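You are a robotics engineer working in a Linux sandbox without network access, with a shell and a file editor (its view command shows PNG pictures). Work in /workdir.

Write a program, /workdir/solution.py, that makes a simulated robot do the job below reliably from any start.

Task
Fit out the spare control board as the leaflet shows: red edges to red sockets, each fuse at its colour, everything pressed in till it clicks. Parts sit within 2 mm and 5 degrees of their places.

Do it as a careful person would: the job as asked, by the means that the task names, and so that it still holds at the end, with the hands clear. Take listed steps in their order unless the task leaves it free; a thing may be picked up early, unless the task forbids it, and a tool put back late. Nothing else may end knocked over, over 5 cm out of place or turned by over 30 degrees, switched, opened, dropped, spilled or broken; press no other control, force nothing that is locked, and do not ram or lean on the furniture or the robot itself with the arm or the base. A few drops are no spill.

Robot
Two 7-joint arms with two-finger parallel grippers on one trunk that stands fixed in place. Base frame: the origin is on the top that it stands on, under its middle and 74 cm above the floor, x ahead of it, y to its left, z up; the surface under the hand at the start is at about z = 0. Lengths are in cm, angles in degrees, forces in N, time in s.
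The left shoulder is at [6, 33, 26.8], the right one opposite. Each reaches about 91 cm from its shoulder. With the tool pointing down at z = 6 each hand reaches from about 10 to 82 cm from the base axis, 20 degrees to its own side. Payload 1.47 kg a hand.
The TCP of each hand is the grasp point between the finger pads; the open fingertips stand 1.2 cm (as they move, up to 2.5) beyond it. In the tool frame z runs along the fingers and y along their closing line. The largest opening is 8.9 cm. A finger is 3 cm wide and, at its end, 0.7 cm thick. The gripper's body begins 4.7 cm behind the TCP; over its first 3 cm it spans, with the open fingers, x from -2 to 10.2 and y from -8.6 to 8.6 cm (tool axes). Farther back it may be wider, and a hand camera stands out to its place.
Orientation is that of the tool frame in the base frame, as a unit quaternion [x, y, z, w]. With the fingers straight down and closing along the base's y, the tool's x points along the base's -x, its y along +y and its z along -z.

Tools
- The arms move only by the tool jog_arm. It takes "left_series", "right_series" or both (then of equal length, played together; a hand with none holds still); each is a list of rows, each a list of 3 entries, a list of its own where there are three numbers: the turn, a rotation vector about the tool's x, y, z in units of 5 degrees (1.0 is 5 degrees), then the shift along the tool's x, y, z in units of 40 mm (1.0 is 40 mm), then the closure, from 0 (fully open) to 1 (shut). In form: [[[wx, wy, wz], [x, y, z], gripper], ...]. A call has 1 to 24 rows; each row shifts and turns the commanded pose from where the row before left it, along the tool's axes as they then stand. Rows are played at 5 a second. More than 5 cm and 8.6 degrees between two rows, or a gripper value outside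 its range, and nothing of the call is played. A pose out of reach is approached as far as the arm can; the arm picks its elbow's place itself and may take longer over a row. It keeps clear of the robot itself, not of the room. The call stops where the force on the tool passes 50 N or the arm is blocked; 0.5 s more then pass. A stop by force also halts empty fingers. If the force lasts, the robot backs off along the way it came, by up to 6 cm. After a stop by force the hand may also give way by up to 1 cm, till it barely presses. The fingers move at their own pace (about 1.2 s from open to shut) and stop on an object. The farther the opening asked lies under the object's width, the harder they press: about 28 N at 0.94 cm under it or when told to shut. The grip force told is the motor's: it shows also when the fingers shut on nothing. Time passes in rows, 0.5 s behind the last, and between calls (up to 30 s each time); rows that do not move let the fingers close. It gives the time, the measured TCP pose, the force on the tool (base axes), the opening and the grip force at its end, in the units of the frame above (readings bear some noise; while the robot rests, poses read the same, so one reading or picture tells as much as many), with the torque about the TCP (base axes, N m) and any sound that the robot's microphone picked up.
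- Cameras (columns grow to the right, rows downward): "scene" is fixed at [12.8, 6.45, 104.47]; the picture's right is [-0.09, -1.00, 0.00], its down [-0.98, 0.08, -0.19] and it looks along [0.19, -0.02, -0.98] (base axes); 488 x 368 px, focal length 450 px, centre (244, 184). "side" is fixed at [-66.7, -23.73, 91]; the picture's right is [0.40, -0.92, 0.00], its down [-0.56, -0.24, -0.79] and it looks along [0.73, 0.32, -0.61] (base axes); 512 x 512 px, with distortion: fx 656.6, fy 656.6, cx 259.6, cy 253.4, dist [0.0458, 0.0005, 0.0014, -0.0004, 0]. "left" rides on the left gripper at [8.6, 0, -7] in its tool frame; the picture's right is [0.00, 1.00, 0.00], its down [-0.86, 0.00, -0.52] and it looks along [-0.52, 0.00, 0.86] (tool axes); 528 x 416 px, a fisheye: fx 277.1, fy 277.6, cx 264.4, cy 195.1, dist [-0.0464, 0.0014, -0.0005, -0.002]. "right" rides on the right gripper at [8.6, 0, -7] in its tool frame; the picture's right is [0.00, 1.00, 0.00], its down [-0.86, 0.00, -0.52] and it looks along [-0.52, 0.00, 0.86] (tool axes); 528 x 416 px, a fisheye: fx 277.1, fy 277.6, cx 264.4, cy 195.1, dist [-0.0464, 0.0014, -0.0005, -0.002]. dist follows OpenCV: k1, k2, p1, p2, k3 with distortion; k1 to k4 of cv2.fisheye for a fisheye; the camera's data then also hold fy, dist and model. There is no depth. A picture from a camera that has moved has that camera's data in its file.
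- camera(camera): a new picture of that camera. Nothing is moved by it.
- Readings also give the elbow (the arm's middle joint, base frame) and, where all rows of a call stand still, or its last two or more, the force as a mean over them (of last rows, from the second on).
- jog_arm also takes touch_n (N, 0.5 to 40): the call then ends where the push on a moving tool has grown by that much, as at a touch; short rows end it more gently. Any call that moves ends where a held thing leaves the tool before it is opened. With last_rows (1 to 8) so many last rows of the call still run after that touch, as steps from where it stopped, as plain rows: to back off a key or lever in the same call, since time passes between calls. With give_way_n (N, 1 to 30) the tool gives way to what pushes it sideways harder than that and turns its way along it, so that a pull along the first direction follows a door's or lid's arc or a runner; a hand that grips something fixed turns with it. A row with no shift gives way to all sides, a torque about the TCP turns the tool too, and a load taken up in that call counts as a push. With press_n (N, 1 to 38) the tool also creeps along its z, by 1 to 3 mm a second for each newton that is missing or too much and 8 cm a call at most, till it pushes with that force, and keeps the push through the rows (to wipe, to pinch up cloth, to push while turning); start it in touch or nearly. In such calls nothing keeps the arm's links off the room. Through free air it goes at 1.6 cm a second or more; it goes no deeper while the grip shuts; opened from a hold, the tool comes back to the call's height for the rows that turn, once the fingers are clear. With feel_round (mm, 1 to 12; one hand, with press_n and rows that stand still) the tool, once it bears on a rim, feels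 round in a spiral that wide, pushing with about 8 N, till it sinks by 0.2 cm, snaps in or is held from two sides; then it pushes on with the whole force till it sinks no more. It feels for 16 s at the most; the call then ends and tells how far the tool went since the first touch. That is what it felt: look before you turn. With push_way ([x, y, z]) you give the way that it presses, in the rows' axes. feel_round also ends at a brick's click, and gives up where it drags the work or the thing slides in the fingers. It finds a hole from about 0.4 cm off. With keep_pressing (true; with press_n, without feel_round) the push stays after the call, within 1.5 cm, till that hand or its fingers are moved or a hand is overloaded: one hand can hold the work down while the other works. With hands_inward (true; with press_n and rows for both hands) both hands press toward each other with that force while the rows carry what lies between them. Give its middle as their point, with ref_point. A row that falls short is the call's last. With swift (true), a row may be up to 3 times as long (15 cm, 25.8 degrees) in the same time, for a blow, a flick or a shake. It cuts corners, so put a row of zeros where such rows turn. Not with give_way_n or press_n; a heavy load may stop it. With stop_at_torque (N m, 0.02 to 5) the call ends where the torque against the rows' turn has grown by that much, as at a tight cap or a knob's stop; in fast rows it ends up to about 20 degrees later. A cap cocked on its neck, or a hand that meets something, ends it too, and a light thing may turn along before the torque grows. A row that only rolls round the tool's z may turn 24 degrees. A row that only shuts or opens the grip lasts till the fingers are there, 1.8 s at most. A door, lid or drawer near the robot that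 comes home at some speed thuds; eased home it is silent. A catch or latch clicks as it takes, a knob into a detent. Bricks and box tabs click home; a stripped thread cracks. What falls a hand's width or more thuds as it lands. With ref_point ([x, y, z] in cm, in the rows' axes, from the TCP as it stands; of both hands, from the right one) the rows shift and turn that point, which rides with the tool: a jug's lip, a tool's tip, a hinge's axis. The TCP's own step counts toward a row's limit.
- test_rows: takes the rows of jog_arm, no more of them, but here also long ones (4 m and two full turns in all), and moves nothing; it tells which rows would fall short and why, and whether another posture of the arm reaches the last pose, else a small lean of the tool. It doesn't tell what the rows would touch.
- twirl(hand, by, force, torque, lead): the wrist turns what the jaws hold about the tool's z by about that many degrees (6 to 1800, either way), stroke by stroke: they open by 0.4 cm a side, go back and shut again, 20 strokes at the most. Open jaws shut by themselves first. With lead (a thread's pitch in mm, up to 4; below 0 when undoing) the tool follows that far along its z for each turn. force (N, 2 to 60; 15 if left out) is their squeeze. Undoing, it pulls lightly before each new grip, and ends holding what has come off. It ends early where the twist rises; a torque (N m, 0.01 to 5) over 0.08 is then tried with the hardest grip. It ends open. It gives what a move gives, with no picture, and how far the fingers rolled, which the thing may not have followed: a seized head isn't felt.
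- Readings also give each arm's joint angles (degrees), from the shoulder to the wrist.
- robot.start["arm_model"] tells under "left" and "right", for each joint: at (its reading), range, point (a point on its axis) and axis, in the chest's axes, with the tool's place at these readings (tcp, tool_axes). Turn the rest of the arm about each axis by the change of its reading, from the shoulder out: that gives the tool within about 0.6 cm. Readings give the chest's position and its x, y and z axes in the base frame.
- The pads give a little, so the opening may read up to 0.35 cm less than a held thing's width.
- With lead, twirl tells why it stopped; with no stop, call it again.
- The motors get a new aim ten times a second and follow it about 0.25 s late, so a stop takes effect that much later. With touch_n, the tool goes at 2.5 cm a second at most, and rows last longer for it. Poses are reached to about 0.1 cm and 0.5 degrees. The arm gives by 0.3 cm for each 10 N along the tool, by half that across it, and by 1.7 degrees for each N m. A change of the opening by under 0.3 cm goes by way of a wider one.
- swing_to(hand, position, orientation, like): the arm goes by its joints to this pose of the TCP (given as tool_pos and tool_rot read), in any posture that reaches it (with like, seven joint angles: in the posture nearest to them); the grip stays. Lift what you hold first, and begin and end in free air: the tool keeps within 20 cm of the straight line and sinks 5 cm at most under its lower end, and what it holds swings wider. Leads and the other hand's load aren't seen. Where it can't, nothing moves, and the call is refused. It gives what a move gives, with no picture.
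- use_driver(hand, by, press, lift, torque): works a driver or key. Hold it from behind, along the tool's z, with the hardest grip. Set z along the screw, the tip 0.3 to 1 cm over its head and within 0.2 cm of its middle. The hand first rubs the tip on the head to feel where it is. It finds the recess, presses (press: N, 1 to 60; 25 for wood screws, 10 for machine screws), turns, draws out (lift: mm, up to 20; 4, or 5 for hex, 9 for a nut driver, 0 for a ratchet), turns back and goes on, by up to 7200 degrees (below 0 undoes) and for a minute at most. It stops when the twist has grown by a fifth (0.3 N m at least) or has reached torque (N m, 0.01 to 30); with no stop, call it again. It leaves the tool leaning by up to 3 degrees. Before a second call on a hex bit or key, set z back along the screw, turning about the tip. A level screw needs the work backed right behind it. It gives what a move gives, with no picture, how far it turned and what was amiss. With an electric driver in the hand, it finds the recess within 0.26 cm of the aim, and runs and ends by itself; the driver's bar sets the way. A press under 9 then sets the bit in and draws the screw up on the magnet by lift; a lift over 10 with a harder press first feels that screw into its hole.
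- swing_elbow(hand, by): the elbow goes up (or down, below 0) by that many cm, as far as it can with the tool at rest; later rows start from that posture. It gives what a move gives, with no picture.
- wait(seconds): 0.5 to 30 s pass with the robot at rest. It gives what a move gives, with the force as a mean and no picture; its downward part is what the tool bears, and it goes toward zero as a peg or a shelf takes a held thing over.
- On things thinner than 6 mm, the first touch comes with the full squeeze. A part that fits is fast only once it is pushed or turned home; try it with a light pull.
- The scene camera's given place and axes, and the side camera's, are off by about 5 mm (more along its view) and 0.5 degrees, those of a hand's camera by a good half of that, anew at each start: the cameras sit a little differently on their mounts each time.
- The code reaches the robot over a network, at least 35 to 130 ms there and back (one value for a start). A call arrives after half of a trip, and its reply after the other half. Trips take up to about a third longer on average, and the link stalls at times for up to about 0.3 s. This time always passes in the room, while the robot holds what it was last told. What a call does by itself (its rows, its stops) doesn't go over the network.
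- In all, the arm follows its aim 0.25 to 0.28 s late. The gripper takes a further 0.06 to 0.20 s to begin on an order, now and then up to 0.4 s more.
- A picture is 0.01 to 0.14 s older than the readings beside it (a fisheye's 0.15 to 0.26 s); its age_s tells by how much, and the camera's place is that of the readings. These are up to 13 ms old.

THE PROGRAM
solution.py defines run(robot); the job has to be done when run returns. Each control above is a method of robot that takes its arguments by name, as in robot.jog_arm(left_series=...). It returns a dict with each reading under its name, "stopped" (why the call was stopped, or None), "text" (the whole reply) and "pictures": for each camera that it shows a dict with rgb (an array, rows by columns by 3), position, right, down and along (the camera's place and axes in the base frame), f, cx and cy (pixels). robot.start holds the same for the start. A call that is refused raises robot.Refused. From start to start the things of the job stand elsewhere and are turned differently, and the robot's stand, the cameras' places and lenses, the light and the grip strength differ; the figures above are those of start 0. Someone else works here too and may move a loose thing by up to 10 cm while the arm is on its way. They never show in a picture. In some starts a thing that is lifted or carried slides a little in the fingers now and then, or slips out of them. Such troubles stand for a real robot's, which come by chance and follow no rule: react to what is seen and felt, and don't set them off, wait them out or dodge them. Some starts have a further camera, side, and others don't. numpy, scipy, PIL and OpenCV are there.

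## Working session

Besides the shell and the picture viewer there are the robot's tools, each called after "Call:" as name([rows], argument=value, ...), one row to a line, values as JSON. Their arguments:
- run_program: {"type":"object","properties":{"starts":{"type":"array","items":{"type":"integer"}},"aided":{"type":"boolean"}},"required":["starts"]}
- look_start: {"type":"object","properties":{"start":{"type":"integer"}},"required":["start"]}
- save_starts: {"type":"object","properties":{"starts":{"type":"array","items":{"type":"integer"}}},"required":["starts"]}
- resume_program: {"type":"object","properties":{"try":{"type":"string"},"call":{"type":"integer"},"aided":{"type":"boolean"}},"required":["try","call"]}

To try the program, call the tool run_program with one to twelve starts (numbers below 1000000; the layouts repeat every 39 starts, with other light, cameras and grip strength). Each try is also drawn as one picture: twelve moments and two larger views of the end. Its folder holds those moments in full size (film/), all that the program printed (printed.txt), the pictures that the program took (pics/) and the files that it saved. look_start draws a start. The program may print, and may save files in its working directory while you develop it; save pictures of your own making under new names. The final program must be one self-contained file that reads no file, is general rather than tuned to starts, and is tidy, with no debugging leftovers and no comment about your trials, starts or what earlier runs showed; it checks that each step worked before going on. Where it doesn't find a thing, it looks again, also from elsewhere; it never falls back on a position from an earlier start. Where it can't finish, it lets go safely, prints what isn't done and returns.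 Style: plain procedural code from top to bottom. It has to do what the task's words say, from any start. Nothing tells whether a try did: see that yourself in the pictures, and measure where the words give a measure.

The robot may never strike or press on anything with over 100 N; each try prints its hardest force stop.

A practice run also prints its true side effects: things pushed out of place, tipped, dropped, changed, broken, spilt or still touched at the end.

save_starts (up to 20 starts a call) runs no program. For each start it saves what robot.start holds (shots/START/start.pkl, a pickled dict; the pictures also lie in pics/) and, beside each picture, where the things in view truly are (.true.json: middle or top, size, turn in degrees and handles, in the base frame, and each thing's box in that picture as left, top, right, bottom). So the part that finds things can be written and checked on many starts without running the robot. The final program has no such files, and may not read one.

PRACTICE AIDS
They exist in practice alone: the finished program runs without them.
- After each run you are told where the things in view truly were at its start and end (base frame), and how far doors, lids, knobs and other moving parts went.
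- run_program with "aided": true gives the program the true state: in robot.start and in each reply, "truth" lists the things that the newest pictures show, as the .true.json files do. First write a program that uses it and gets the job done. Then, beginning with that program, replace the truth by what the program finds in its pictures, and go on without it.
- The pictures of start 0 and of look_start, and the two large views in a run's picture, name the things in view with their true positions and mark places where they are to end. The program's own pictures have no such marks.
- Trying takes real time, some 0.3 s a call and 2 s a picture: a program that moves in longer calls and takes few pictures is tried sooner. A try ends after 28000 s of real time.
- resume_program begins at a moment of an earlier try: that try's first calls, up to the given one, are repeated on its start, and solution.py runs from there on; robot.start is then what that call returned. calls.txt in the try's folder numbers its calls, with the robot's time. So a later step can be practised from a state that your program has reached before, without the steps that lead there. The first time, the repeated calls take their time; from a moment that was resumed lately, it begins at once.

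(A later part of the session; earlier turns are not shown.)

```bash
cd /workdir; cat src/grasp.py src/plan.py
```

```text
# ---------------------------------------------------------------- choosing grasps


def opening_for(width):
    """How wide the fingers stand to pass something this wide."""
    return width + min(0.8, width)


def solids_near(things, point, reach, grow=0.0):
    """Axes, centres and half sizes of those solids of (model, pose) pairs that come this near the point."""
    axes = np.concatenate([np.broadcast_to(T[:3, :3], (len(model["halves"]), 3, 3)) for model, T in things])
    centres = np.concatenate([apply(T, model["centres"]) for model, T in things])
    halves = np.concatenate([model["halves"] for model, _ in things]) + [grow, grow, 0]
    outside = np.abs(((point - centres)[:, None] @ axes)[:, 0]) - halves
    near = np.linalg.norm(np.maximum(outside, 0), axis=1) < reach
    return axes[near], centres[near], halves[near]


def separation(poses, model, solids):
    """Gaps (poses, solids) between a model in these poses and each solid; below 0 where they overlap."""
    axes, centres, halves = (np.float32(array) for array in solids)
    poses = np.float32(poses)
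    own = axes.transpose(0, 2, 1) @ poses[:, None, :3, :3]
    offsets = (centres - poses[:, None, :3, 3]) @ poses[:, :3, :3]
    straight = np.broadcast_to(np.eye(3, dtype=np.float32), own.shape)
    crossed = np.cross(straight[:, :, :, None], own[:, :, None]).reshape(*own.shape[:2], 9, 3)
    lengths = np.linalg.norm(crossed, axis=-1, keepdims=True)
    ways = np.concatenate([straight, own, np.where(lengths > 0.01, crossed / (lengths + 1e-9), straight[:, :, :1])], 2)
    reach = (np.abs(ways @ own.swapaxes(2, 3)) * halves[:, None]).sum(-1, keepdims=True)
    between = (ways * offsets[:, :, None]).sum(-1, keepdims=True) - np.tensordot(ways, np.float32(model["centres"]), (3, 1))
    return (np.abs(between) - np.tensordot(np.abs(ways), np.float32(model["halves"]), (3, 1)) - reach).max(2).min(-1)


def risk_of(gaps):
    return (2 * np.exp(-np.maximum(gaps, 0) / 0.07) + 30 * np.maximum(-gaps, 0)).sum(-1)


def finger_sweep(width):
    """The room that the fingers take as they shut on something this wide, or open from it."""
    tip, inner, outer = finger_tip(width), width / 2, opening_for(width) / 2
    return make_model([("black", -half, half, side * inner, side * (outer + thick), tip - 4.5, tip - back)
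                       for side in (-1, 1) for half, thick, back in ((1.5, 0.62, 0), (0.8, 1.3, 0.7))])


def grips_of(kind):
    for width, depth, bottom, top, axes in GRIPS[kind]:
        half = np.array([width, depth, top - bottom]) / 2
        for axis in map("xyz".index, axes):
            yield {"centre": (bottom + top) / 2 * UP, "half": half, "axis": axis, "width": 2 * half[axis]}


def grip_frames(grip, samples):
    """Tool frames in the part's frame for rows of (angle about the closing line, sideways shift, depth)."""
    closing, first, second = np.roll(np.eye(3), -grip["axis"], 0)
    angle = np.radians(samples[:, :1])
    along = np.cos(angle) * first + np.sin(angle) * second
    across = np.cross(closing, along)
    tools = np.tile(np.eye(4), (len(samples), 1, 1))
    tools[:, :3, 0], tools[:, :3, 1], tools[:, :3, 2] = across, closing, along
    tools[:, :3, 3] = grip["centre"] + across * samples[:, 1:2] + along * (samples[:, 2:3] - finger_tip(grip["width"]))
    return tools


def hold_cost(grip, tools, pressing):
    """Low where the pads cover much of the grip's faces and, for pressing the part in, lie near its upright.

    Also gives the bite: how far the faces reach in between the pads.
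    """
    half, axis = grip["half"], grip["axis"]
    steps = [np.linspace(-1, 1, int(np.clip(half[i] * 16, 3, 40))) if i != axis else [0] for i in range(3)]
    face = grip["centre"] + grid(*steps).reshape(-1, 3) * half
    local = (face - tools[:, None, :3, 3]) @ tools[:, :3, :3]
    behind = finger_tip(grip["width"]) - local[..., 2]
    inside = np.minimum(1.5 - np.abs(local[..., 0]), np.minimum(behind, 2.6 - behind))
    bite = inside.max(1)
    weights = np.clip(inside / 0.15, 0, 1) + 1e-9
    weights /= weights.sum(1, keepdims=True)
    middle = weights @ face
    spread = np.sqrt((weights * ((face - middle[:, None]) ** 2).sum(-1)).sum(1))
    lever = np.linalg.norm(middle[:, :2], axis=1)
    cost = 1.5 * np.exp(-np.maximum(bite - 0.15, 0) / 0.12) + 80 * np.maximum(0.15 - bite, 0)
    cost += 0.2 / (np.maximum(bite, 0) + 0.3) + 0.1 / (spread + 0.05)
    cost += pressing * (np.minimum(0.6 * (lever / (spread + 0.3)) ** 2, 4) + 0.5 * max(0, half[axis] / half[1 - axis] - 1.5))
    return cost, bite


def lean_cost(tools):
    lean = np.degrees(np.arccos(np.clip(-tools[:, 2, 2], -1, 1)))
    return (lean / 60) ** 2 + (np.maximum(lean - 61, 0) / 3) ** 2 + 3 * tools[:, 2, 1] ** 2


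def find_grasps(kind, places, zone=(-20, 20), pressing=False):
    """Grasps that fit the part in all these places, each a pose and the solids round it; best first.

    zone gives the heights, on the part, between which the fingers have to stay.
    """
    model, grasps, random = MODELS[kind], [], state["random"]
    for grip in grips_of(kind):
        axis, fingers = grip["axis"], finger_sweep(grip["width"])
        wider = np.abs(model["centres"] - grip["centre"])[:, axis] + model["halves"][:, axis] > grip["half"][axis] + 0.03
        centres = np.vstack([model["centres"][wider], (zone[0] - 20) * UP, (zone[1] + 20) * UP])
        own = np.tile(np.eye(3), (len(centres), 1, 1)), centres, np.vstack([model["halves"][wider], np.full((2, 3), 20)])
        angles = np.arange(0, 360, 10.0)[:, None]
        tools = grip_frames(grip, angles * [1, 0, 0])
        angles = angles[np.max([lean_cost(pose @ tools) for pose, _ in places], 0) < 12]
        if not len(angles) or (axis == 2 and (pressing or zone[1] < 20)):
            continue
        best = angles * [1, 0, 0]
        for spread in (1, 0.5, 0.25, 0.12, 0.06, 0.03):
            samples = best[:, None] + random.normal(0, spread * np.array([12, 1.2, 0.8]), (len(best), 32, 3))
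            samples[:, 0] = best
            samples[..., 0] = np.clip(samples[..., 0], angles - 5, angles + 5)
            samples = samples.reshape(-1, 3)
            tools = grip_frames(grip, samples)
            costs, bites = hold_cost(grip, tools, pressing)
            costs += risk_of(separation(tools, fingers, own))
            for pose, solids in places:
                costs += lean_cost(pose @ tools) + risk_of(separation(pose @ tools, fingers, solids))
            rows = np.arange(len(best)) * 32 + costs.reshape(-1, 32).argmin(1)
            best = samples[rows]
        grasps += [dict(grip, cost=costs[row], bite=bites[row], tool=tools[row] @ flip)
                   for row in rows for flip in (np.eye(4), HALF_TURN) if costs[row] < 12]
    return sorted(grasps, key=lambda grasp: grasp["cost"])[:24]


# ---------------------------------------------------------------- planning a move: grasp, hand and where to

HOVER, MEETING_GAP = 5.5, 13


def note_obstacles():
    """Lists, as boxes, all the low things that the arms must keep off."""
    things = scenery()
    if "map" in state:
        layers = state["map"]["layers"]
        for layer, half, height in ((layers[..., 0], 1.0, 2.2), (hue_layer(layers, "fan bridge"), 2.5, 4.0)):
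            stray = make_model([block("grey", 0, 0, 2 * half, 2 * half, -0.7, height - 0.7)])
            things += [(stray, frame(None, point)) for point in map_peaks(layer, 0.6, 0.35)[0][:25]]
    state["low boxes"] = [(T @ frame(None, middle_of(model)), np.subtract(*model["bounds"][::-1]) / 2) for model, T in things]


def place_among(kind, pose, things, grow=0.0):
    return pose, solids_near([BENCH] + things, apply(pose, middle_of(MODELS[kind])), min(radius_of(kind), 3.5) + 4.5, grow)


def raised(tool, height):
    """The tool pose this much higher, along the steepest way that keeps the fingers beside what they grip."""
    return shifted(tool, height * unit(UP - tool[2, 1] * tool[:3, 1]))


def arm_options(hand, tools, width):
    """For each tool pose, what it costs the arm to come down to it, and its postures."""
    other, knuckles = state["parking"][other_hand(hand)], [[0, side * (width / 2 + 1.5), -3.5, 2.0] for side in (-1, 1)]
    postures, costs = zip(*find_postures(hand, tools, knuckles, other, 0.4, 10))
    costs = np.array([0.35 * min(each, default=np.inf) for each in costs])
    good = np.flatnonzero(costs < np.inf)
    if len(good):
        above, reached = solve_postures(hand, [raised(tools[i], HOVER) for i in good], [postures[i][0] for i in good])
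        gaps = clearances(hand, above, [[0, side * (width / 2 + 0.4), 0.8, 2.2] for side in (-1, 1)], other).min(1)
        costs[good] += np.where(reached & (gaps > -0.3), np.maximum(1 - gaps, 0), np.inf)
    return costs, postures


def with_hands(grasps, poses):
    """Those grasps, each with a hand, that an arm can make with the part in all these poses; best first."""
    moves = []
    for hand in HANDS:
        options = [dict(grasp, hand=hand, postures=[]) for grasp in grasps]
        for pose in poses:
            if options:
                costs, postures = arm_options(hand, [pose @ option["tool"] for option in options], options[0]["width"])
                options = [dict(option, cost=option["cost"] + cost, postures=option["postures"] + [found])
                           for option, cost, found in zip(options, costs, postures) if cost < np.inf]
        moves += options
    for move in moves:
        move["cost"] += 0.25 * (move["hand"] != state["active"]) + state["random"].uniform(0, 0.01 + 0.5 * state["setbacks"])
    return sorted(moves, key=lambda move: move["cost"])


def seat_poses(kind, place):
    seat = state["board"] @ frame(None, place)
    return [seat, seat @ HALF_TURN] if kind in EITHER_WAY_ROUND else [seat]


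def plan_fitting(part, place):
    """The best way to take the part straight to its seat, or None."""
    kind, others, moves = part["kind"], scenery([part]), []
    start = place_among(kind, part["pose"], others, 0.08)
    for seat in seat_poses(kind, place):
        grasps = find_grasps(kind, [start, place_among(kind, seat, others)], pressing=True)
        moves += [dict(move, goal=seat, fitting=True) for move in with_hands(grasps, [part["pose"], seat])]
    return min(moves, key=lambda move: move["cost"], default=None)


def drawn_back(tool, distance):
    return tool @ frame(None, [0, 0, -distance])


def hands_apart(first, second):
    """Least gap between the bodies of two hands at these tool poses."""
    others = np.c_[apply(second, HAND_BALLS[:, :3]), HAND_BALLS[:, 3]]
    return ball_gap(apply(first, HAND_BALLS[:, :3])[None], HAND_BALLS[:, 3], others)[0]


def arms_apart(hand, joints, other):
    """Least gap between the two arms in these postures, but for that between their hands."""
    arm = state["arms"][hand]
    gaps = np.linalg.norm(arm_balls(hand, joints)[0][:, None] - arm_balls(other_hand(hand), other)[0], axis=-1)
    in_hand = arm["links"] == 6
    return (gaps - arm["radii"][:, None] - arm["radii"])[~(in_hand[:, None] & in_hand)].min()


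def plan_meeting(give, take):
    """Where, low over the bench, both hands can hold the part: its cost, the part's pose and the arms' postures."""
    random, count = state["random"], 3000
    poses = np.tile(np.eye(4), (count, 1, 1))
    poses[:, :3, :3] = Rotation.from_quat(random.normal(size=(count, 4))).as_matrix()
    spots = random.uniform([-36, -22, 6], [36, 10, 20], (count, 3))
    poses[:, :3, 3] = apply(state["board"], spots)
    own = spots[:, 2] / 8 + 1.5 * (np.abs(spots[:, :2]) < (12, 9)).all(1)
    costs = own.copy()
    for move in (give, take):
        along = poses[:, :3, :3] @ move["tool"][:3, 2]
        wrists = poses[:, :3, 3] - 20 * along
        reach = np.linalg.norm(wrists - state["arms"][move["hand"]]["points"][0], axis=1)
        costs += 1.5 * along[:, 2] + ((reach - 40) / 20) ** 2 + np.maximum(9 - wrists[:, 2], 0)
    chosen = np.argsort(costs)[:40]
    poses, own = poses[chosen], own[chosen]
    fingers = [[0, 0, 1.5, 3.5]]
    giving, taking = (find_postures(move["hand"], poses @ move["tool"], fingers, None, 1.5, 8) for move in (give, take))
    best = (np.inf, None, None)
    for pose, cost, (first, first_costs), (second, second_costs) in zip(poses, own, giving, taking):
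        if len(first) and len(second):
            room = arms_apart(give["hand"], first[0], second[0])
            cost += 0.5 * (first_costs[0] + second_costs[0]) + np.maximum(8 - room, 0) / 2
            if room > 3 and cost < best[0]:
                before, reached = solve_postures(take["hand"], drawn_back(pose @ take["tool"], MEETING_GAP), second[0])
                if reached[0] and clearances(take["hand"], before, fingers, first[0]).min() > 0:
                    best = (cost, pose, (first[:1], before))
    return best


def plan_handing(part, place):
    """The best way to pick the part up with one hand and fit it with the other, or None."""
    kind, others, takers = part["kind"], scenery([part]), []
    if kind not in WAISTS:
        return None
    start = place_among(kind, part["pose"], others, 0.08)
    givers = with_hands(find_grasps(kind, [start], (-20, WAISTS[kind])), [part["pose"]])
    for seat in seat_poses(kind, place):
        grasps = find_grasps(kind, [place_among(kind, seat, others)], (WAISTS[kind] - 0.13, 20), True)
        takers += [dict(move, goal=seat, fitting=True) for move in with_hands(grasps[:10], [seat])]
    pairs = sorted(((give["cost"] + take["cost"], give, take) for give in givers for take in takers
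                    if give["hand"] != take["hand"]), key=lambda pair: pair[0])
    moves = []
    for cost, give, take in pairs[:60]:
        room = hands_apart(give["tool"], take["tool"])
        if room > 1.5 and len(moves) < 3:
            more, meeting, postures = plan_meeting(give, take)
            moves.append(dict(give, cost=cost + 0.4 * more + max(0, 3 - room), taker=take, meeting=meeting, meeting_postures=postures))
    return min((move for move in moves if move["cost"] < np.inf), key=lambda move: move["cost"], default=None)


def resting_pose(kind, up):
    model, rot = MODELS[kind], tilting(np.array(up, float), UP)
    return frame(rot, -rot @ middle_of(model) * [1, 1, 0] - (bounding_corners(model) @ rot[2]).min() * UP)


def free_spots(part, count):
    """Frames on bare bench, turned at random, with room for the part and the fingers; and what each costs."""
    chart = state["map"]
    points = chart["points"][::3, ::3] * [1, 1, 0]
    bare = chart["inside"] & (chart["weight"] > 0.15) & (blur(chart["layers"][..., 0].copy(), 1) < 0.25)
    room = cv2.distanceTransform(np.pad(bare, 1).astype(np.uint8), cv2.DIST_L2, 5)[1:-1:3, 1:-1:3] * CELL
    for model, T in scenery([part]):
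        lo, hi = model["bounds"]
        room = np.minimum(room, box_distance(points, [(T @ frame(None, (lo + hi) / 2), (hi - lo) / 2)]))
    room -= radius_of(part["kind"])
    costs = np.maximum(5 - room, 0) / 3 + sum(np.linalg.norm(points - T[:3, 3], axis=-1) for T in (part["pose"], state["board"])) / 80
    well_inside = (np.abs(apply(inverse(state["board"]), points)[..., :2] - [0, -4]) < (42, 22)).all(-1)
    points, costs = points[well_inside], (costs + 20 * (room < 2.2))[well_inside]
    chosen = np.argsort(costs + state["random"].exponential(2.5, len(costs)))[:count]
    return np.array([frame(turn("z", 137.5 * i), points[k]) for i, k in enumerate(chosen)]), costs[chosen]


def best_at_spots(moves, poses):
    """For each of the part's poses, the cheapest of a few of these moves, its cost and its postures there."""
    few = [move for hand in HANDS for move in [move for move in moves if move["hand"] == hand][:2]]
    options = [arm_options(move["hand"], poses @ move["tool"], move["width"]) for move in few]
    table = np.array([move["cost"] + costs for move, (costs, _) in zip(few, options)])
    return table.min(0), [(few[k], options[k][1][i]) for i, k in enumerate(table.argmin(0))]


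def next_moves(kind, rest, place, others):
    """The moves with which a part that rests like this could go on toward its seat, and what that way costs besides."""
    fitting = [move for seat in seat_poses(kind, place)
               for move in with_hands(find_grasps(kind, [rest, place_among(kind, seat, others)], pressing=True), [seat])]
    ways = [(fitting, 0), (with_hands(find_grasps(kind, [rest, place_among(kind, resting_pose(kind, UP), [])])[:1], []), 6)]
    if kind in WAISTS:
        ways.append((with_hands(find_grasps(kind, [rest], (-20, WAISTS[kind]))[:1], []), 4))
    ways = [(sorted(moves, key=lambda move: move["cost"]), extra) for moves, extra in ways if moves]
    return min(ways, key=lambda way: way[0][0]["cost"] + way[1], default=([], 0))


def plan_setting_down(part, place):
    """The best way to lay the part on a free spot so that it is easier to fit from there, or None."""
    kind, others, moves = part["kind"], scenery([part]), []
    start = place_among(kind, part["pose"], others, 0.08)
    spots, spot_costs = free_spots(part, 48)
    flat, on_end = [(0, 1, 0), (0, -1, 0)], [(1, 0, 0), (-1, 0, 0)]
    for ups in [flat] if kind in FUSES.values() else [[UP], flat + on_end, [-UP]]:
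        for up in ups:
            rest = place_among(kind, resting_pose(kind, up), [])
            first = with_hands(find_grasps(kind, [start, rest]), [part["pose"]])
            second, extra = next_moves(kind, rest, place, others) if first else ([], 0)
            if second:
                costs, chosen = best_at_spots(first, spots @ rest[0])
                costs = costs + spot_costs + best_at_spots(second, spots @ rest[0])[0] + extra
                move, postures = chosen[costs.argmin()]
                if costs.min() < np.inf:
                    moves.append(dict(move, cost=costs.min(), goal=spots[costs.argmin()] @ rest[0], fitting=False,
                                      postures=move["postures"] + [postures]))
        if moves:
            break
    return min(moves, key=lambda move: move["cost"], default=None)


def plan_move(part, place):
    """What to move next, and how: the part itself, or else a loose neighbour that is in its way."""
    note_obstacles()
    best = None
    for planner, extra, good_enough in ((plan_fitting, 0, 4), (plan_handing, 1, 10), (plan_setting_down, 2, 0)):
        move = planner(part, place)
        if move is not None and (best is None or move["cost"] + extra < best["cost"]):
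            best = dict(move, cost=move["cost"] + extra)
        if best is not None and best["cost"] < good_enough:
            break
    if best is None or (state["setbacks"] > 2 and state["random"].uniform() < 0.5):
        for other in loose_parts():
            things = [(MODELS[other["kind"]], other["pose"])]
            near = any(len(solids_near(things, at, radius_of(part["kind"]) + 1.5)[0]) for at in (centre_of(part), apply(state["board"], place)))
            move = plan_setting_down(other, PLACES[other["kind"]]) if near and other is not part else None
            if move is not None:
                return other, move
    return part, best
```

```bash
cd /workdir; cat src/job.py src/dev.py
```

```text
# ---------------------------------------------------------------- taking, fitting and laying down parts

ATTEMPTS = 20
# Where to try in turn to get the pins in: how far along the hand camera's view, and how far across it.
SEARCH = [(0, 0), (0.15, 0), (-0.15, 0), (0, 0.14), (0, -0.14)]


def hover(hand, tool, postures):
    """Brings the tool to a stand above this pose, in a posture from which it can go straight down to it."""
    take_up(hand)
    goal = raised(tool, HOVER)
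    above, reached = solve_postures(hand, goal, postures)
    above = above[reached][:4]
    return travel(hand, goal, above[np.argsort(np.abs(above - joints_of(hand)).max(1) / 100 + np.arange(len(above)) / 2)])


def back_off(hand, height=5.0):
    jog(hand, raised(state["tool"][hand], height), step=1.5, touch_n=15)


def holds(hand, move):
    return -0.4 < state["readings"][hand + "_finger_gap"] - move["width"] < 0.3


def let_go(hand, move, part):
    """Opens the fingers a little and lifts them clear."""
    part["pose"] = state["tool"][hand] @ part["in_hand"]
    set_gap(hand, opening_for(move["width"]))
    state["held"][hand] = None
    state["parts"].append(part)
    back_off(hand)


def note_held(part, move, sure_way):
    """Notes how the part lies in the shut fingers; sure_way is the direction along which its place is best known."""
    tool, gripped = state["tool"][move["hand"]], move["centre"]
    in_hand = inverse(tool) @ part["pose"]
    rot = tilting(in_hand[:3, move["axis"]], [0, np.sign(in_hand[1, move["axis"]]), 0]) @ in_hand[:3, :3]
    part["in_hand"] = frame(rot, apply(in_hand, gripped) * [1, 0, 1] - rot @ gripped)
    part["sure way"] = sure_way @ tool[:3, :3]
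    state["held"][move["hand"]] = part


def pick(part, move):
    """Takes the part and lifts it; tells whether it is in the hand."""
    hand = move["hand"]
    if not hover(hand, part["pose"] @ move["tool"], move["postures"][0]):
        return False
    set_gap(hand, opening_for(move["width"]))
    for height, spread in ((4.0, 0.25), (1.0, 0.08)):
        stopped = creep(hand, raised(part["pose"] @ move["tool"], height))["stopped"]
        if stopped or not refit(part, [look(hand)], spread):
            back_off(hand, HOVER - height)
            lose(part, centre_of(part))
            return False
    goal = part["pose"] @ move["tool"]
    creep(hand, raised(goal, 0.5), raised(goal, min(0, move["bite"] - 0.3)), step=0.25, touch_n=5)
    trace("at grasp", hand, goal)
    if apart(state["tool"][hand], goal)[0] < 0.4:
        set_gap(hand, 0)
    if not holds(hand, move):
        set_gap(hand, opening_for(move["width"]))
        back_off(hand)
        lose(part, centre_of(part))
        return False
    note_held(part, move, UP)
    forget(part)
    note_obstacles()
    back_off(hand)
    return True


def hand_over(part, give):
    """Passes the held part to the other hand; tells whether that one now holds it."""
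    take, model = give["taker"], MODELS[part["kind"]]
    first, second = give["hand"], take["hand"]
    if not travel(first, give["meeting"] @ give["tool"], give["meeting_postures"][0]) or not holds(first, give):
        return False
    views = [look(first)]
    if not measure_held(part, views[0]):
        return False
    tool = state["tool"][first]
    part["pose"] = tool @ part["in_hand"]
    set_gap(second, take["width"] + 1.0)
    before = drawn_back(part["pose"] @ take["tool"], MEETING_GAP)
    if not travel(second, before, solve_postures(second, before, give["meeting_postures"][1])[0]):
        return False
    for distance in (3.0, 1.0):
        if creep(second, drawn_back(part["pose"] @ take["tool"], distance), touch_n=4)["stopped"]:
            break
        views = [views[0], look(second)]
        anchor = (part["pose"], 30 * in_axes(firmness_of([0.15, 0.04, 0.15], [1, 6, 1]), tool))
        part["pose"] = fit(model, part["pose"], views, [(MEDIUM, 3), (FINE, 4)], anchor, views[0]["fingers"])[0]
        trace("meeting", part, (difference(part["pose"], anchor[0]), judge(part["kind"], part["pose"], views[1:], views[0]["fingers"])))
    else:
        goal = part["pose"] @ take["tool"]
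        creep(second, goal, step=0.25, touch_n=3)
        trace("at grasp", second, goal)
        if apart(state["tool"][second], goal)[0] < 0.25 and holds(first, give):
            set_gap(second, 0)
    taken = holds(second, take)
    if taken:
        note_held(part, take, tool[:3, 1])
        state["held"][first] = None
    set_gap(*((first, opening_for(give["width"])) if taken else (second, opening_for(take["width"]))))
    jog(second, before, step=2, touch_n=10)
    take_up(second if taken else first)
    return taken


def measure_held(part, view):
    """Finds in the hand's own view where the part sits in the fingers; tells whether it is as it should be."""
    kind = part["kind"]
    model, tool, screens = MODELS[kind], view["tool"], scenery()
    known = tool @ part["in_hand"]
    loose = 30 * in_axes(firmness_of([0.4, 0.06, 0.4], [1.5, 12, 1.5]), tool)
    T = fit(model, known, [view], [(ROUGH, 4), (MEDIUM, 4)], (known, loose), screens, 20)[0]
    ray = unit(apply(T, middle_of(model)) - view["camera"][:3, 3])
    slid = np.linalg.norm(np.cross(ray, apply(T, middle_of(model)) - apply(known, middle_of(model))))
    way = tool[:3, :3] @ part["sure way"]
    loose[:3, :3] += 30 * np.outer(way, way) / (0.04 + max(0, slid - 0.1)) ** 2
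    T = fit(model, T, [view], [(MEDIUM, 2), (FINE, 5)], (known, loose), screens)[0]
    verdict = judge(kind, T, [view], screens)
    trace("held", part, (inverse(tool) @ T, slid, verdict))
    hardly_visible = view["gap"] < 0.8
    if hardly_visible:
        recognised = verdict["share"] > 0.5 and slid > 0.25
    else:
        recognised = verdict["share"] > 0.3 and (kind not in DRIVERS or verdict["hue"] > 0.25)
    if recognised:
        part["in_hand"] = inverse(tool) @ T
    return recognised or hardly_visible


def aim_at_seat(part, move):
    """The tool pose that puts the held part in its seat, as the hand's camera shows the two; None if the part is lost."""
    view = look(move["hand"])
    if not holds(move["hand"], move) or not measure_held(part, view):
        return None
    screens = scenery()[1:] + [(MODELS[part["kind"]], view["tool"] @ part["in_hand"])]
    anchor = (state["board"], 50 * firmness_of([0.08, 0.08, 0.04], 0.15))
    board = fit(MODELS["board"], state["board"], [view], [(MEDIUM, 2), (FINE, 3)], anchor, screens)[0]
    goal = board @ inverse(state["board"]) @ move["goal"] @ inverse(part["in_hand"])
    trace("over seat", move["hand"], (goal, board))
    return goal


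def height_over(hand, goal):
    return state["tool"][hand][2, 3] - goal[2, 3]


def push_in(hand, goal, entry, force):
    """Lowers the pins into the socket and presses; where they bear on its rim, they feel for the holes."""
    clicks, above = state["clicks"], shifted(goal, (entry + 0.15) * UP)
    for _ in range(2):
        creep(hand, above)
        if np.linalg.norm(difference(state["tool"][hand], above)[:2]) < 0.08:
            break
    trace("at grasp", hand, goal)
    creep(hand, shifted(goal, -0.1 * UP), step=0.1, touch_n=5)
    trace("pushed", hand, goal)
    if state["clicks"] == clicks:
        feeling = {"feel_round": 2} if height_over(hand, goal) > 0.2 else {}
        jog(hand, rest=5, press_n=force, push_way=(-state["tool"][hand][2, :3]).tolist(), **feeling)
        trace("pushed", hand, goal)


def insert(part, move, rim):
    """Lines the held part up over its seat and pushes it in; tells whether it clicked."""
    hand, entry, clicks = move["hand"], rim - move["goal"][2, 3], state["clicks"]
    creep(hand, shifted(move["goal"] @ inverse(part["in_hand"]), (entry + 2.2) * UP))
    goal = aim_at_seat(part, move)
    for along, across in SEARCH:
        if goal is not None:
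            creep(hand, shifted(goal, (entry + 0.45) * UP))
            goal = aim_at_seat(part, move)
        if goal is None or height_over(hand, goal) > entry + 0.9:
            return False
        sideways = unit(goal[:3, 1] * [1, 1, 0])
        offset = along * np.cross(sideways, UP) + across * sideways
        push_in(hand, shifted(goal, offset), entry, 20 if part["kind"] == "host module" else 15)
        if state["clicks"] > clicks:
            return True
        jog(hand, shifted(state["tool"][hand], (entry + 0.45 - height_over(hand, goal)) * UP), step=0.2)
    return False


def set_down(part, move, pose):
    """Lowers the held part to this pose till it touches, and lets go."""
    hand = move["hand"]
    creep(hand, raised(pose @ inverse(part["in_hand"]), 1.5))
    measure_held(part, look(hand))
    goal = pose @ inverse(part["in_hand"])
    creep(hand, raised(goal, 0.5))
    for _ in range(2):
        creep(hand, raised(goal, -0.3), step=0.15, touch_n=3)
        if height_over(hand, goal) < 0.2:
            break
    let_go(hand, move, part)


def press_home(part):
    """Presses on the part with the shut fingertips; tells whether it clicked."""
    model, clicks = MODELS[part["kind"]], state["clicks"]
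    top = apply(part["pose"], model["bounds"][1] * UP)
    fingers = make_model(finger_boxes(0)[:2] + finger_boxes(0)[3:5])
    tools = np.array([frame(turn("z", heading(part["pose"]) + yaw) @ POINT_DOWN, top + finger_tip(0) * UP) for yaw in range(0, 360, 30)])
    risks = risk_of(separation(tools, fingers, solids_near([BENCH] + scenery([part]), top, 5)))
    grasps = [{"cost": risk, "tool": inverse(part["pose"]) @ tool, "width": 0} for risk, tool in zip(risks, tools)]
    for move in with_hands(grasps, [part["pose"]])[:2]:
        hand, goal = move["hand"], part["pose"] @ move["tool"]
        if hover(hand, goal, move["postures"][0]):
            set_gap(hand, 0)
            jog(hand, shifted(goal, UP), touch_n=6)
            look(hand)
            jog(hand, shifted(goal, 0.3 * UP), shifted(goal, -1.5 * UP), step=0.15, touch_n=20)
            back_off(hand)
            break
    return state["clicks"] > clicks


def near_seat(part, seat):
    middle = middle_of(MODELS[part["kind"]])
    offset = apply(part["pose"], middle) - apply(seat, middle)
    trace("off seat", part, (np.linalg.norm(offset[:2]), offset[2], apart(part["pose"], seat)[1]))
    return np.linalg.norm(offset[:2]) < 0.3 and offset[2] < 0.7 and apart(part["pose"], seat)[1] < 10


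def shows_seated(part, seat, views):
    """Whether the views show the part in its seat, the right way round."""
    model, screens = MODELS[part["kind"]], scenery([part])
    anchor = (seat, 30 * firmness_of([0.3, 0.3, 0.06], 8))
    part["pose"] = fit(model, seat, views, [(ROUGH, 3), (MEDIUM, 3), (FINE, 4)], anchor, screens)[0]
    verdict = judge(part["kind"], part["pose"], views, screens)
    trace("seated", part, verdict)
    return verdict["share"] > 0.3 and verdict["lead"] > -0.1 and near_seat(part, seat)


def confirm_seated(part, seat):
    """Looks at a part that has clicked, if need be from elsewhere too, and notes it as fitted if it sits right."""
    part["seated"] = (shows_seated(part, seat, [look(state["active"])])
                      or shows_seated(part, seat, close_views(seat[:3, 3] + UP, radius_of(part["kind"]))))
    if part["seated"]:
        part["pose"] = seat
    else:
        lose(part, seat[:3, 3])
    return part["seated"]


def put_aside(part, move, pose):
    """Lays the part, if it is still held, on a free spot, the same side up as in this pose."""
    hand = move["hand"]
    jog(hand, rest=4)
    poses = free_spots(part, 24)[0] @ resting_pose(part["kind"], pose[2, :3])
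    costs, postures = arm_options(hand, poses @ inverse(part["in_hand"]), move["width"])
    for i in np.argsort(costs)[:3]:
        if holds(hand, move) and hover(hand, poses[i] @ inverse(part["in_hand"]), postures[i]) and holds(hand, move):
            set_down(part, move, poses[i])
            return
    if holds(hand, move):
        jog(hand, shifted(state["tool"][hand], -state["tool"][hand][2, 3] * UP), step=0.4, touch_n=3)
        let_go(hand, move, part)
    state["held"][hand] = None
    lose(part, state["tool"][hand][:3, 3])


def carry(part, move, rim):
    """Takes the part to its seat or to a better spot; tells whether it now sits in its seat."""
    if not pick(part, move):
        return False
    if "taker" in move:
        origin = part["pose"]
        if not hand_over(part, move):
            put_aside(part, move, origin)
            return False
        move = move["taker"]
    hand, goal = move["hand"], move["goal"]
    if not (holds(hand, move) and hover(hand, goal @ inverse(part["in_hand"]), move["postures"][-1]) and holds(hand, move)):
        put_aside(part, move, goal)
    elif not move["fitting"]:
        set_down(part, move, goal)
    elif insert(part, move, rim):
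        let_go(hand, move, part)
        return confirm_seated(part, goal)
    else:
        back_off(hand, 4.0)
        put_aside(part, move, goal)
        state["hints"].append(goal[:3, 3])
    return False


def fit_part(kind, place, rim):
    """Finds a part of this kind and fits it in its place; tells whether that worked."""
    for attempt in range(ATTEMPTS):
        state["setbacks"] = max(0, attempt - 1)
        part = find_part(kind)
        if part is None:
            return False
        seats = [seat for seat in seat_poses(kind, place) if apart(seat, part["pose"])[0] < 1 and near_seat(part, seat)]
        if seats and press_home(part):
            if confirm_seated(part, seats[0]):
                return True
            continue
        moved, move = plan_move(part, place)
        trace("plan", moved, move)
        if move is None:
            lose(part, centre_of(part))
        elif carry(moved, move, rim):
            return True
    return False


def prepare(robot):
    state.clear()
    state.update(robot=robot, readings=dict(robot.start), random=np.random.default_rng(0), clicks=0, setbacks=0,
                 active="left", parts=[], holders=[], hints=[], tried=[], closure={hand: 0.0 for hand in HANDS},
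                 held={hand: None for hand in HANDS}, mount={hand: np.eye(4) for hand in HANDS},
                 sightings={hand: [] for hand in HANDS})
    state["tool"] = {hand: tool_pose(hand) for hand in HANDS}
    state["arms"] = {hand: read_arm_model(hand) for hand in HANDS}
    state["camera_in_tool"] = {hand: inverse(tool_pose(hand)) @ camera_frame(robot.start["pictures"][hand]) for hand in HANDS}


def run(robot):
    prepare(robot)
    views = first_look()
    if views is None:
        print("The board was not found; nothing is fitted.")
        return
    note_obstacles()
    state["parking"] = {hand: choose_parking(hand) for hand in HANDS}
    survey(views, first_time=True)
    del views
    for kind in ("fan bridge", "host module"):
        find_part(kind)
    check_board()
    for number, step in enumerate(STEPS):
        if not fit_part(*step):
            print("Not fitted:", ", ".join(kind for kind, _, _ in STEPS[number:]))
            break
    else:
        print("All parts are fitted.")
    for hand in HANDS:
        park(hand)
import pickle, copy
np.set_printoptions(precision=2, suppress=True, linewidth=250)
DEV={'n':0,'t0':time.time(),'truth':[],'cpu':0,'where':{}}
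def log(*a):
    with open('log.txt','a') as f: print(*a,file=f)
def deg(d): return np.r_[d[:3],np.degrees(d[3:])]
def onb(p): return apply(inverse(state['board']),p) if state.get('board') is not None else np.array(p)
def vs(j): return 'sh %.2f fi %.2f hue %.2f lead %.2f g %d %s'%(j['share'],j['fine'],j['hue'],j['lead'],j['gain'],'GOOD' if j['good'] else 'bad')
def er(kind,T):
    c=apply(T,middle_of(MODELS[kind])); th=[t for t in DEV['truth'] if t['name'].split()[-1]==kind.split()[-1]]
    if th:
        t=min(th,key=lambda t:np.linalg.norm(c-t['centre']))
        if np.linalg.norm(c-t['centre'])<3: return "[err %d,%d,%d tilt %d/%d]"%(*np.round(100*(c-t['centre'])@state['board'][:3,:3]),np.degrees(np.arccos(min(1,T[2,2]))).round(),t['tilt'])
    return ''
def ps(kind,T): return f"{kind} {onb(apply(T,middle_of(MODELS[kind])))} up {T[2,:3]} {er(kind,T)}"
def trace(name,a,r):
    if name in('ranked',): return
    if name in('swing_to','jog_arm'): DEV['cpu']=time.process_time()
    if name=='refused': log('REFUSED',a,r)
    elif name=='picture':
        DEV['n']+=1
        keep={k:copy.deepcopy(state.get(k)) for k in('board','mount','leaflet','holders','parts','held','camera_in_tool','parking','walls')}
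        pickle.dump(dict(pic={k:v for k,v in a.items() if k!='rgb'},cam=r['name'],state=keep,readings={k:v for k,v in state['readings'].items() if k not in('pictures','text','arm_model','truth')}),open(f"v{DEV['n']:03d}.pkl",'wb'))
        log(f"  pic {DEV['n']} {r['name']}")
    elif name in('swing_to','jog_arm'):
        h=a.get('hand') or ('left' if 'left_series' in a else 'right')
        log('    ',name[:3],h[0],'t',r['clock'],onb(r[h+'_tool_pos']),'lean %.0f'%np.degrees(np.arccos(min(1,-tool_pose(h)[2,2]))),'gap',r[h+'_finger_gap'],'F',r[h+'_wrist_force'],('dq %.0f'%np.abs(np.array(r[h+'_joint angles'])-a['like']).max()) if 'like' in a else '',
            ('STOP '+r['stopped'].replace('the force on the tool changed by as much as was asked','touch').split(';')[0][:120]) if r['stopped'] else '',('HEARD '+str(r['heard'])) if r.get('heard') else '','real %.0f'%(time.time()-DEV['t0']))
    elif name=='board': log('board score %.2f'%a,[round(f[1],2) for f in r])
    elif name=='holder': log('holder score %.2f'%a,[round(f[2],2) for f in r],onb(r[0][1][:3,3]),{h:deg(difference(state['mount'][h],np.eye(4))) for h in HANDS})
    elif name=='identify': log('  identify at',onb(a[1]),a[2].round(1),ps(a[0],r[0]),vs(r[1]))
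    elif name=='refit': log('  refit',ps(a['kind'],r[0]),'moved',deg(difference(r[0],a['pose'])),vs(r[1]))
    elif name=='plan':
        ln=lambda T:round(np.degrees(np.arccos(-T[2,2])))*(1 if T[2,0]>0 else -1); m=r
        ds=lambda m:f"{m['hand']} cost {m['cost']:.2f} grip {int(m['centre'][2]>.95)},{m['axis']} bite {m['bite']:.2f} tip {apply(m['tool'],[0,0,finger_tip(m['width'])])}"
        if m is None: t='None'
        elif 'taker' in m: t=f"HAND {ds(m)} lean {ln(a['pose']@m['tool'])} | {ds(m['taker'])} lean {ln(m['taker']['goal']@m['taker']['tool'])} meet {onb(m['meeting'][:3,3]).round()} {ln(m['meeting']@m['tool'])} {ln(m['meeting']@m['taker']['tool'])}"
        else: t=f"{'FIT' if m['fitting'] else 'down'} {ds(m)} lean {ln(a['pose']@m['tool'])} -> {ln(m['goal']@m['tool'])} to {onb(m['goal'][:3,3])}"
        log('PLAN',ps(a['kind'],a['pose']),t)
    elif name=='meeting': log('  meeting',ps(a['kind'],a['pose']),'moved',deg(r[0]),vs(r[1]))
    elif name in('at grasp','pushed'): log('  '+name,'tool off',np.kron(np.eye(2),state['board'][:3,:3].T)@deg(difference(state['tool'][a],r)))
    elif name=='over seat': log('  over seat: tool off',np.kron(np.eye(2),state['board'][:3,:3].T)@deg(difference(state['tool'][a],r[0])),'board seen',deg(difference(r[1],state['board'])))
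    elif name=='held':
        h=next(h for h in HANDS if state['held'][h] is a); T=state['tool'][h]@r[0]
        log('  held change',deg(difference(r[0],a['in_hand'])),'slid %.2f'%r[1],vs(r[2]),'was',er(a['kind'],state['tool'][h]@a['in_hand']),'now',er(a['kind'],T))
    elif name=='seated': log('SEATED?',ps(a['kind'],a['pose']),vs(r))
    elif name=='off seat': log('  off seat %.2f %.2f %.1f'%r)
    elif name=='travel':
        if r!='there': log('  TRAVEL',a[0],r,'zone' if a[2] else '',joints_of(a[0]).round(),travel_gaps(a[0],joints_of(a[0]),a[2])[0],a[1].round(),travel_gaps(a[0],a[1],a[2])[0])
    else: log(name,a,r)
_run=run
def run(robot):
    pickle.dump({k:v for k,v in robot.start.items() if k!='pictures'},open('start.pkl','wb'))
    def note(r):
        th=r.get('truth'); th=th['things'] if isinstance(th,dict) else th
        if th is not None:
            DEV['truth']=th
            for t in th:
                if t['name'][-4:] in('flet','lder') and state.get('board') is not None and abs(onb(t['centre'])[0])<55:
                    w=(t['centre'],t['yaw']); o=DEV['where'].setdefault(t['name'],w)
                    if o!=w: log('MOVED',t['name'],o,w); DEV['where'][t['name']]=w
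        return r
    class Wrapped:
        start=robot.start; Refused=robot.Refused
        def camera(self,**k): return note(robot.camera(**k))
        def __getattr__(self,n): return getattr(robot,n)
        def swing_to(self,**k):
            h=k['hand']; rec=dict(hand=h,q0=joints_of(h),like=np.array(k['like']),other=joints_of(other_hand(h)),t0=state['readings']['clock'],gap=state['readings'][h+'_finger_gap'],held=state['held'][h] is not None,cpu=time.process_time()-DEV['cpu'])
            try:
                r=robot.swing_to(**k); rec.update(q1=np.array(r[h+'_joint angles']),t1=r['clock'],stopped=r['stopped'],text=r['text'][:200]); return r
            finally:
                with open('swings.pkl','ab') as f: pickle.dump(rec,f)
    try: _run(Wrapped())
    except Exception:
        import traceback; log(traceback.format_exc()); raise
```

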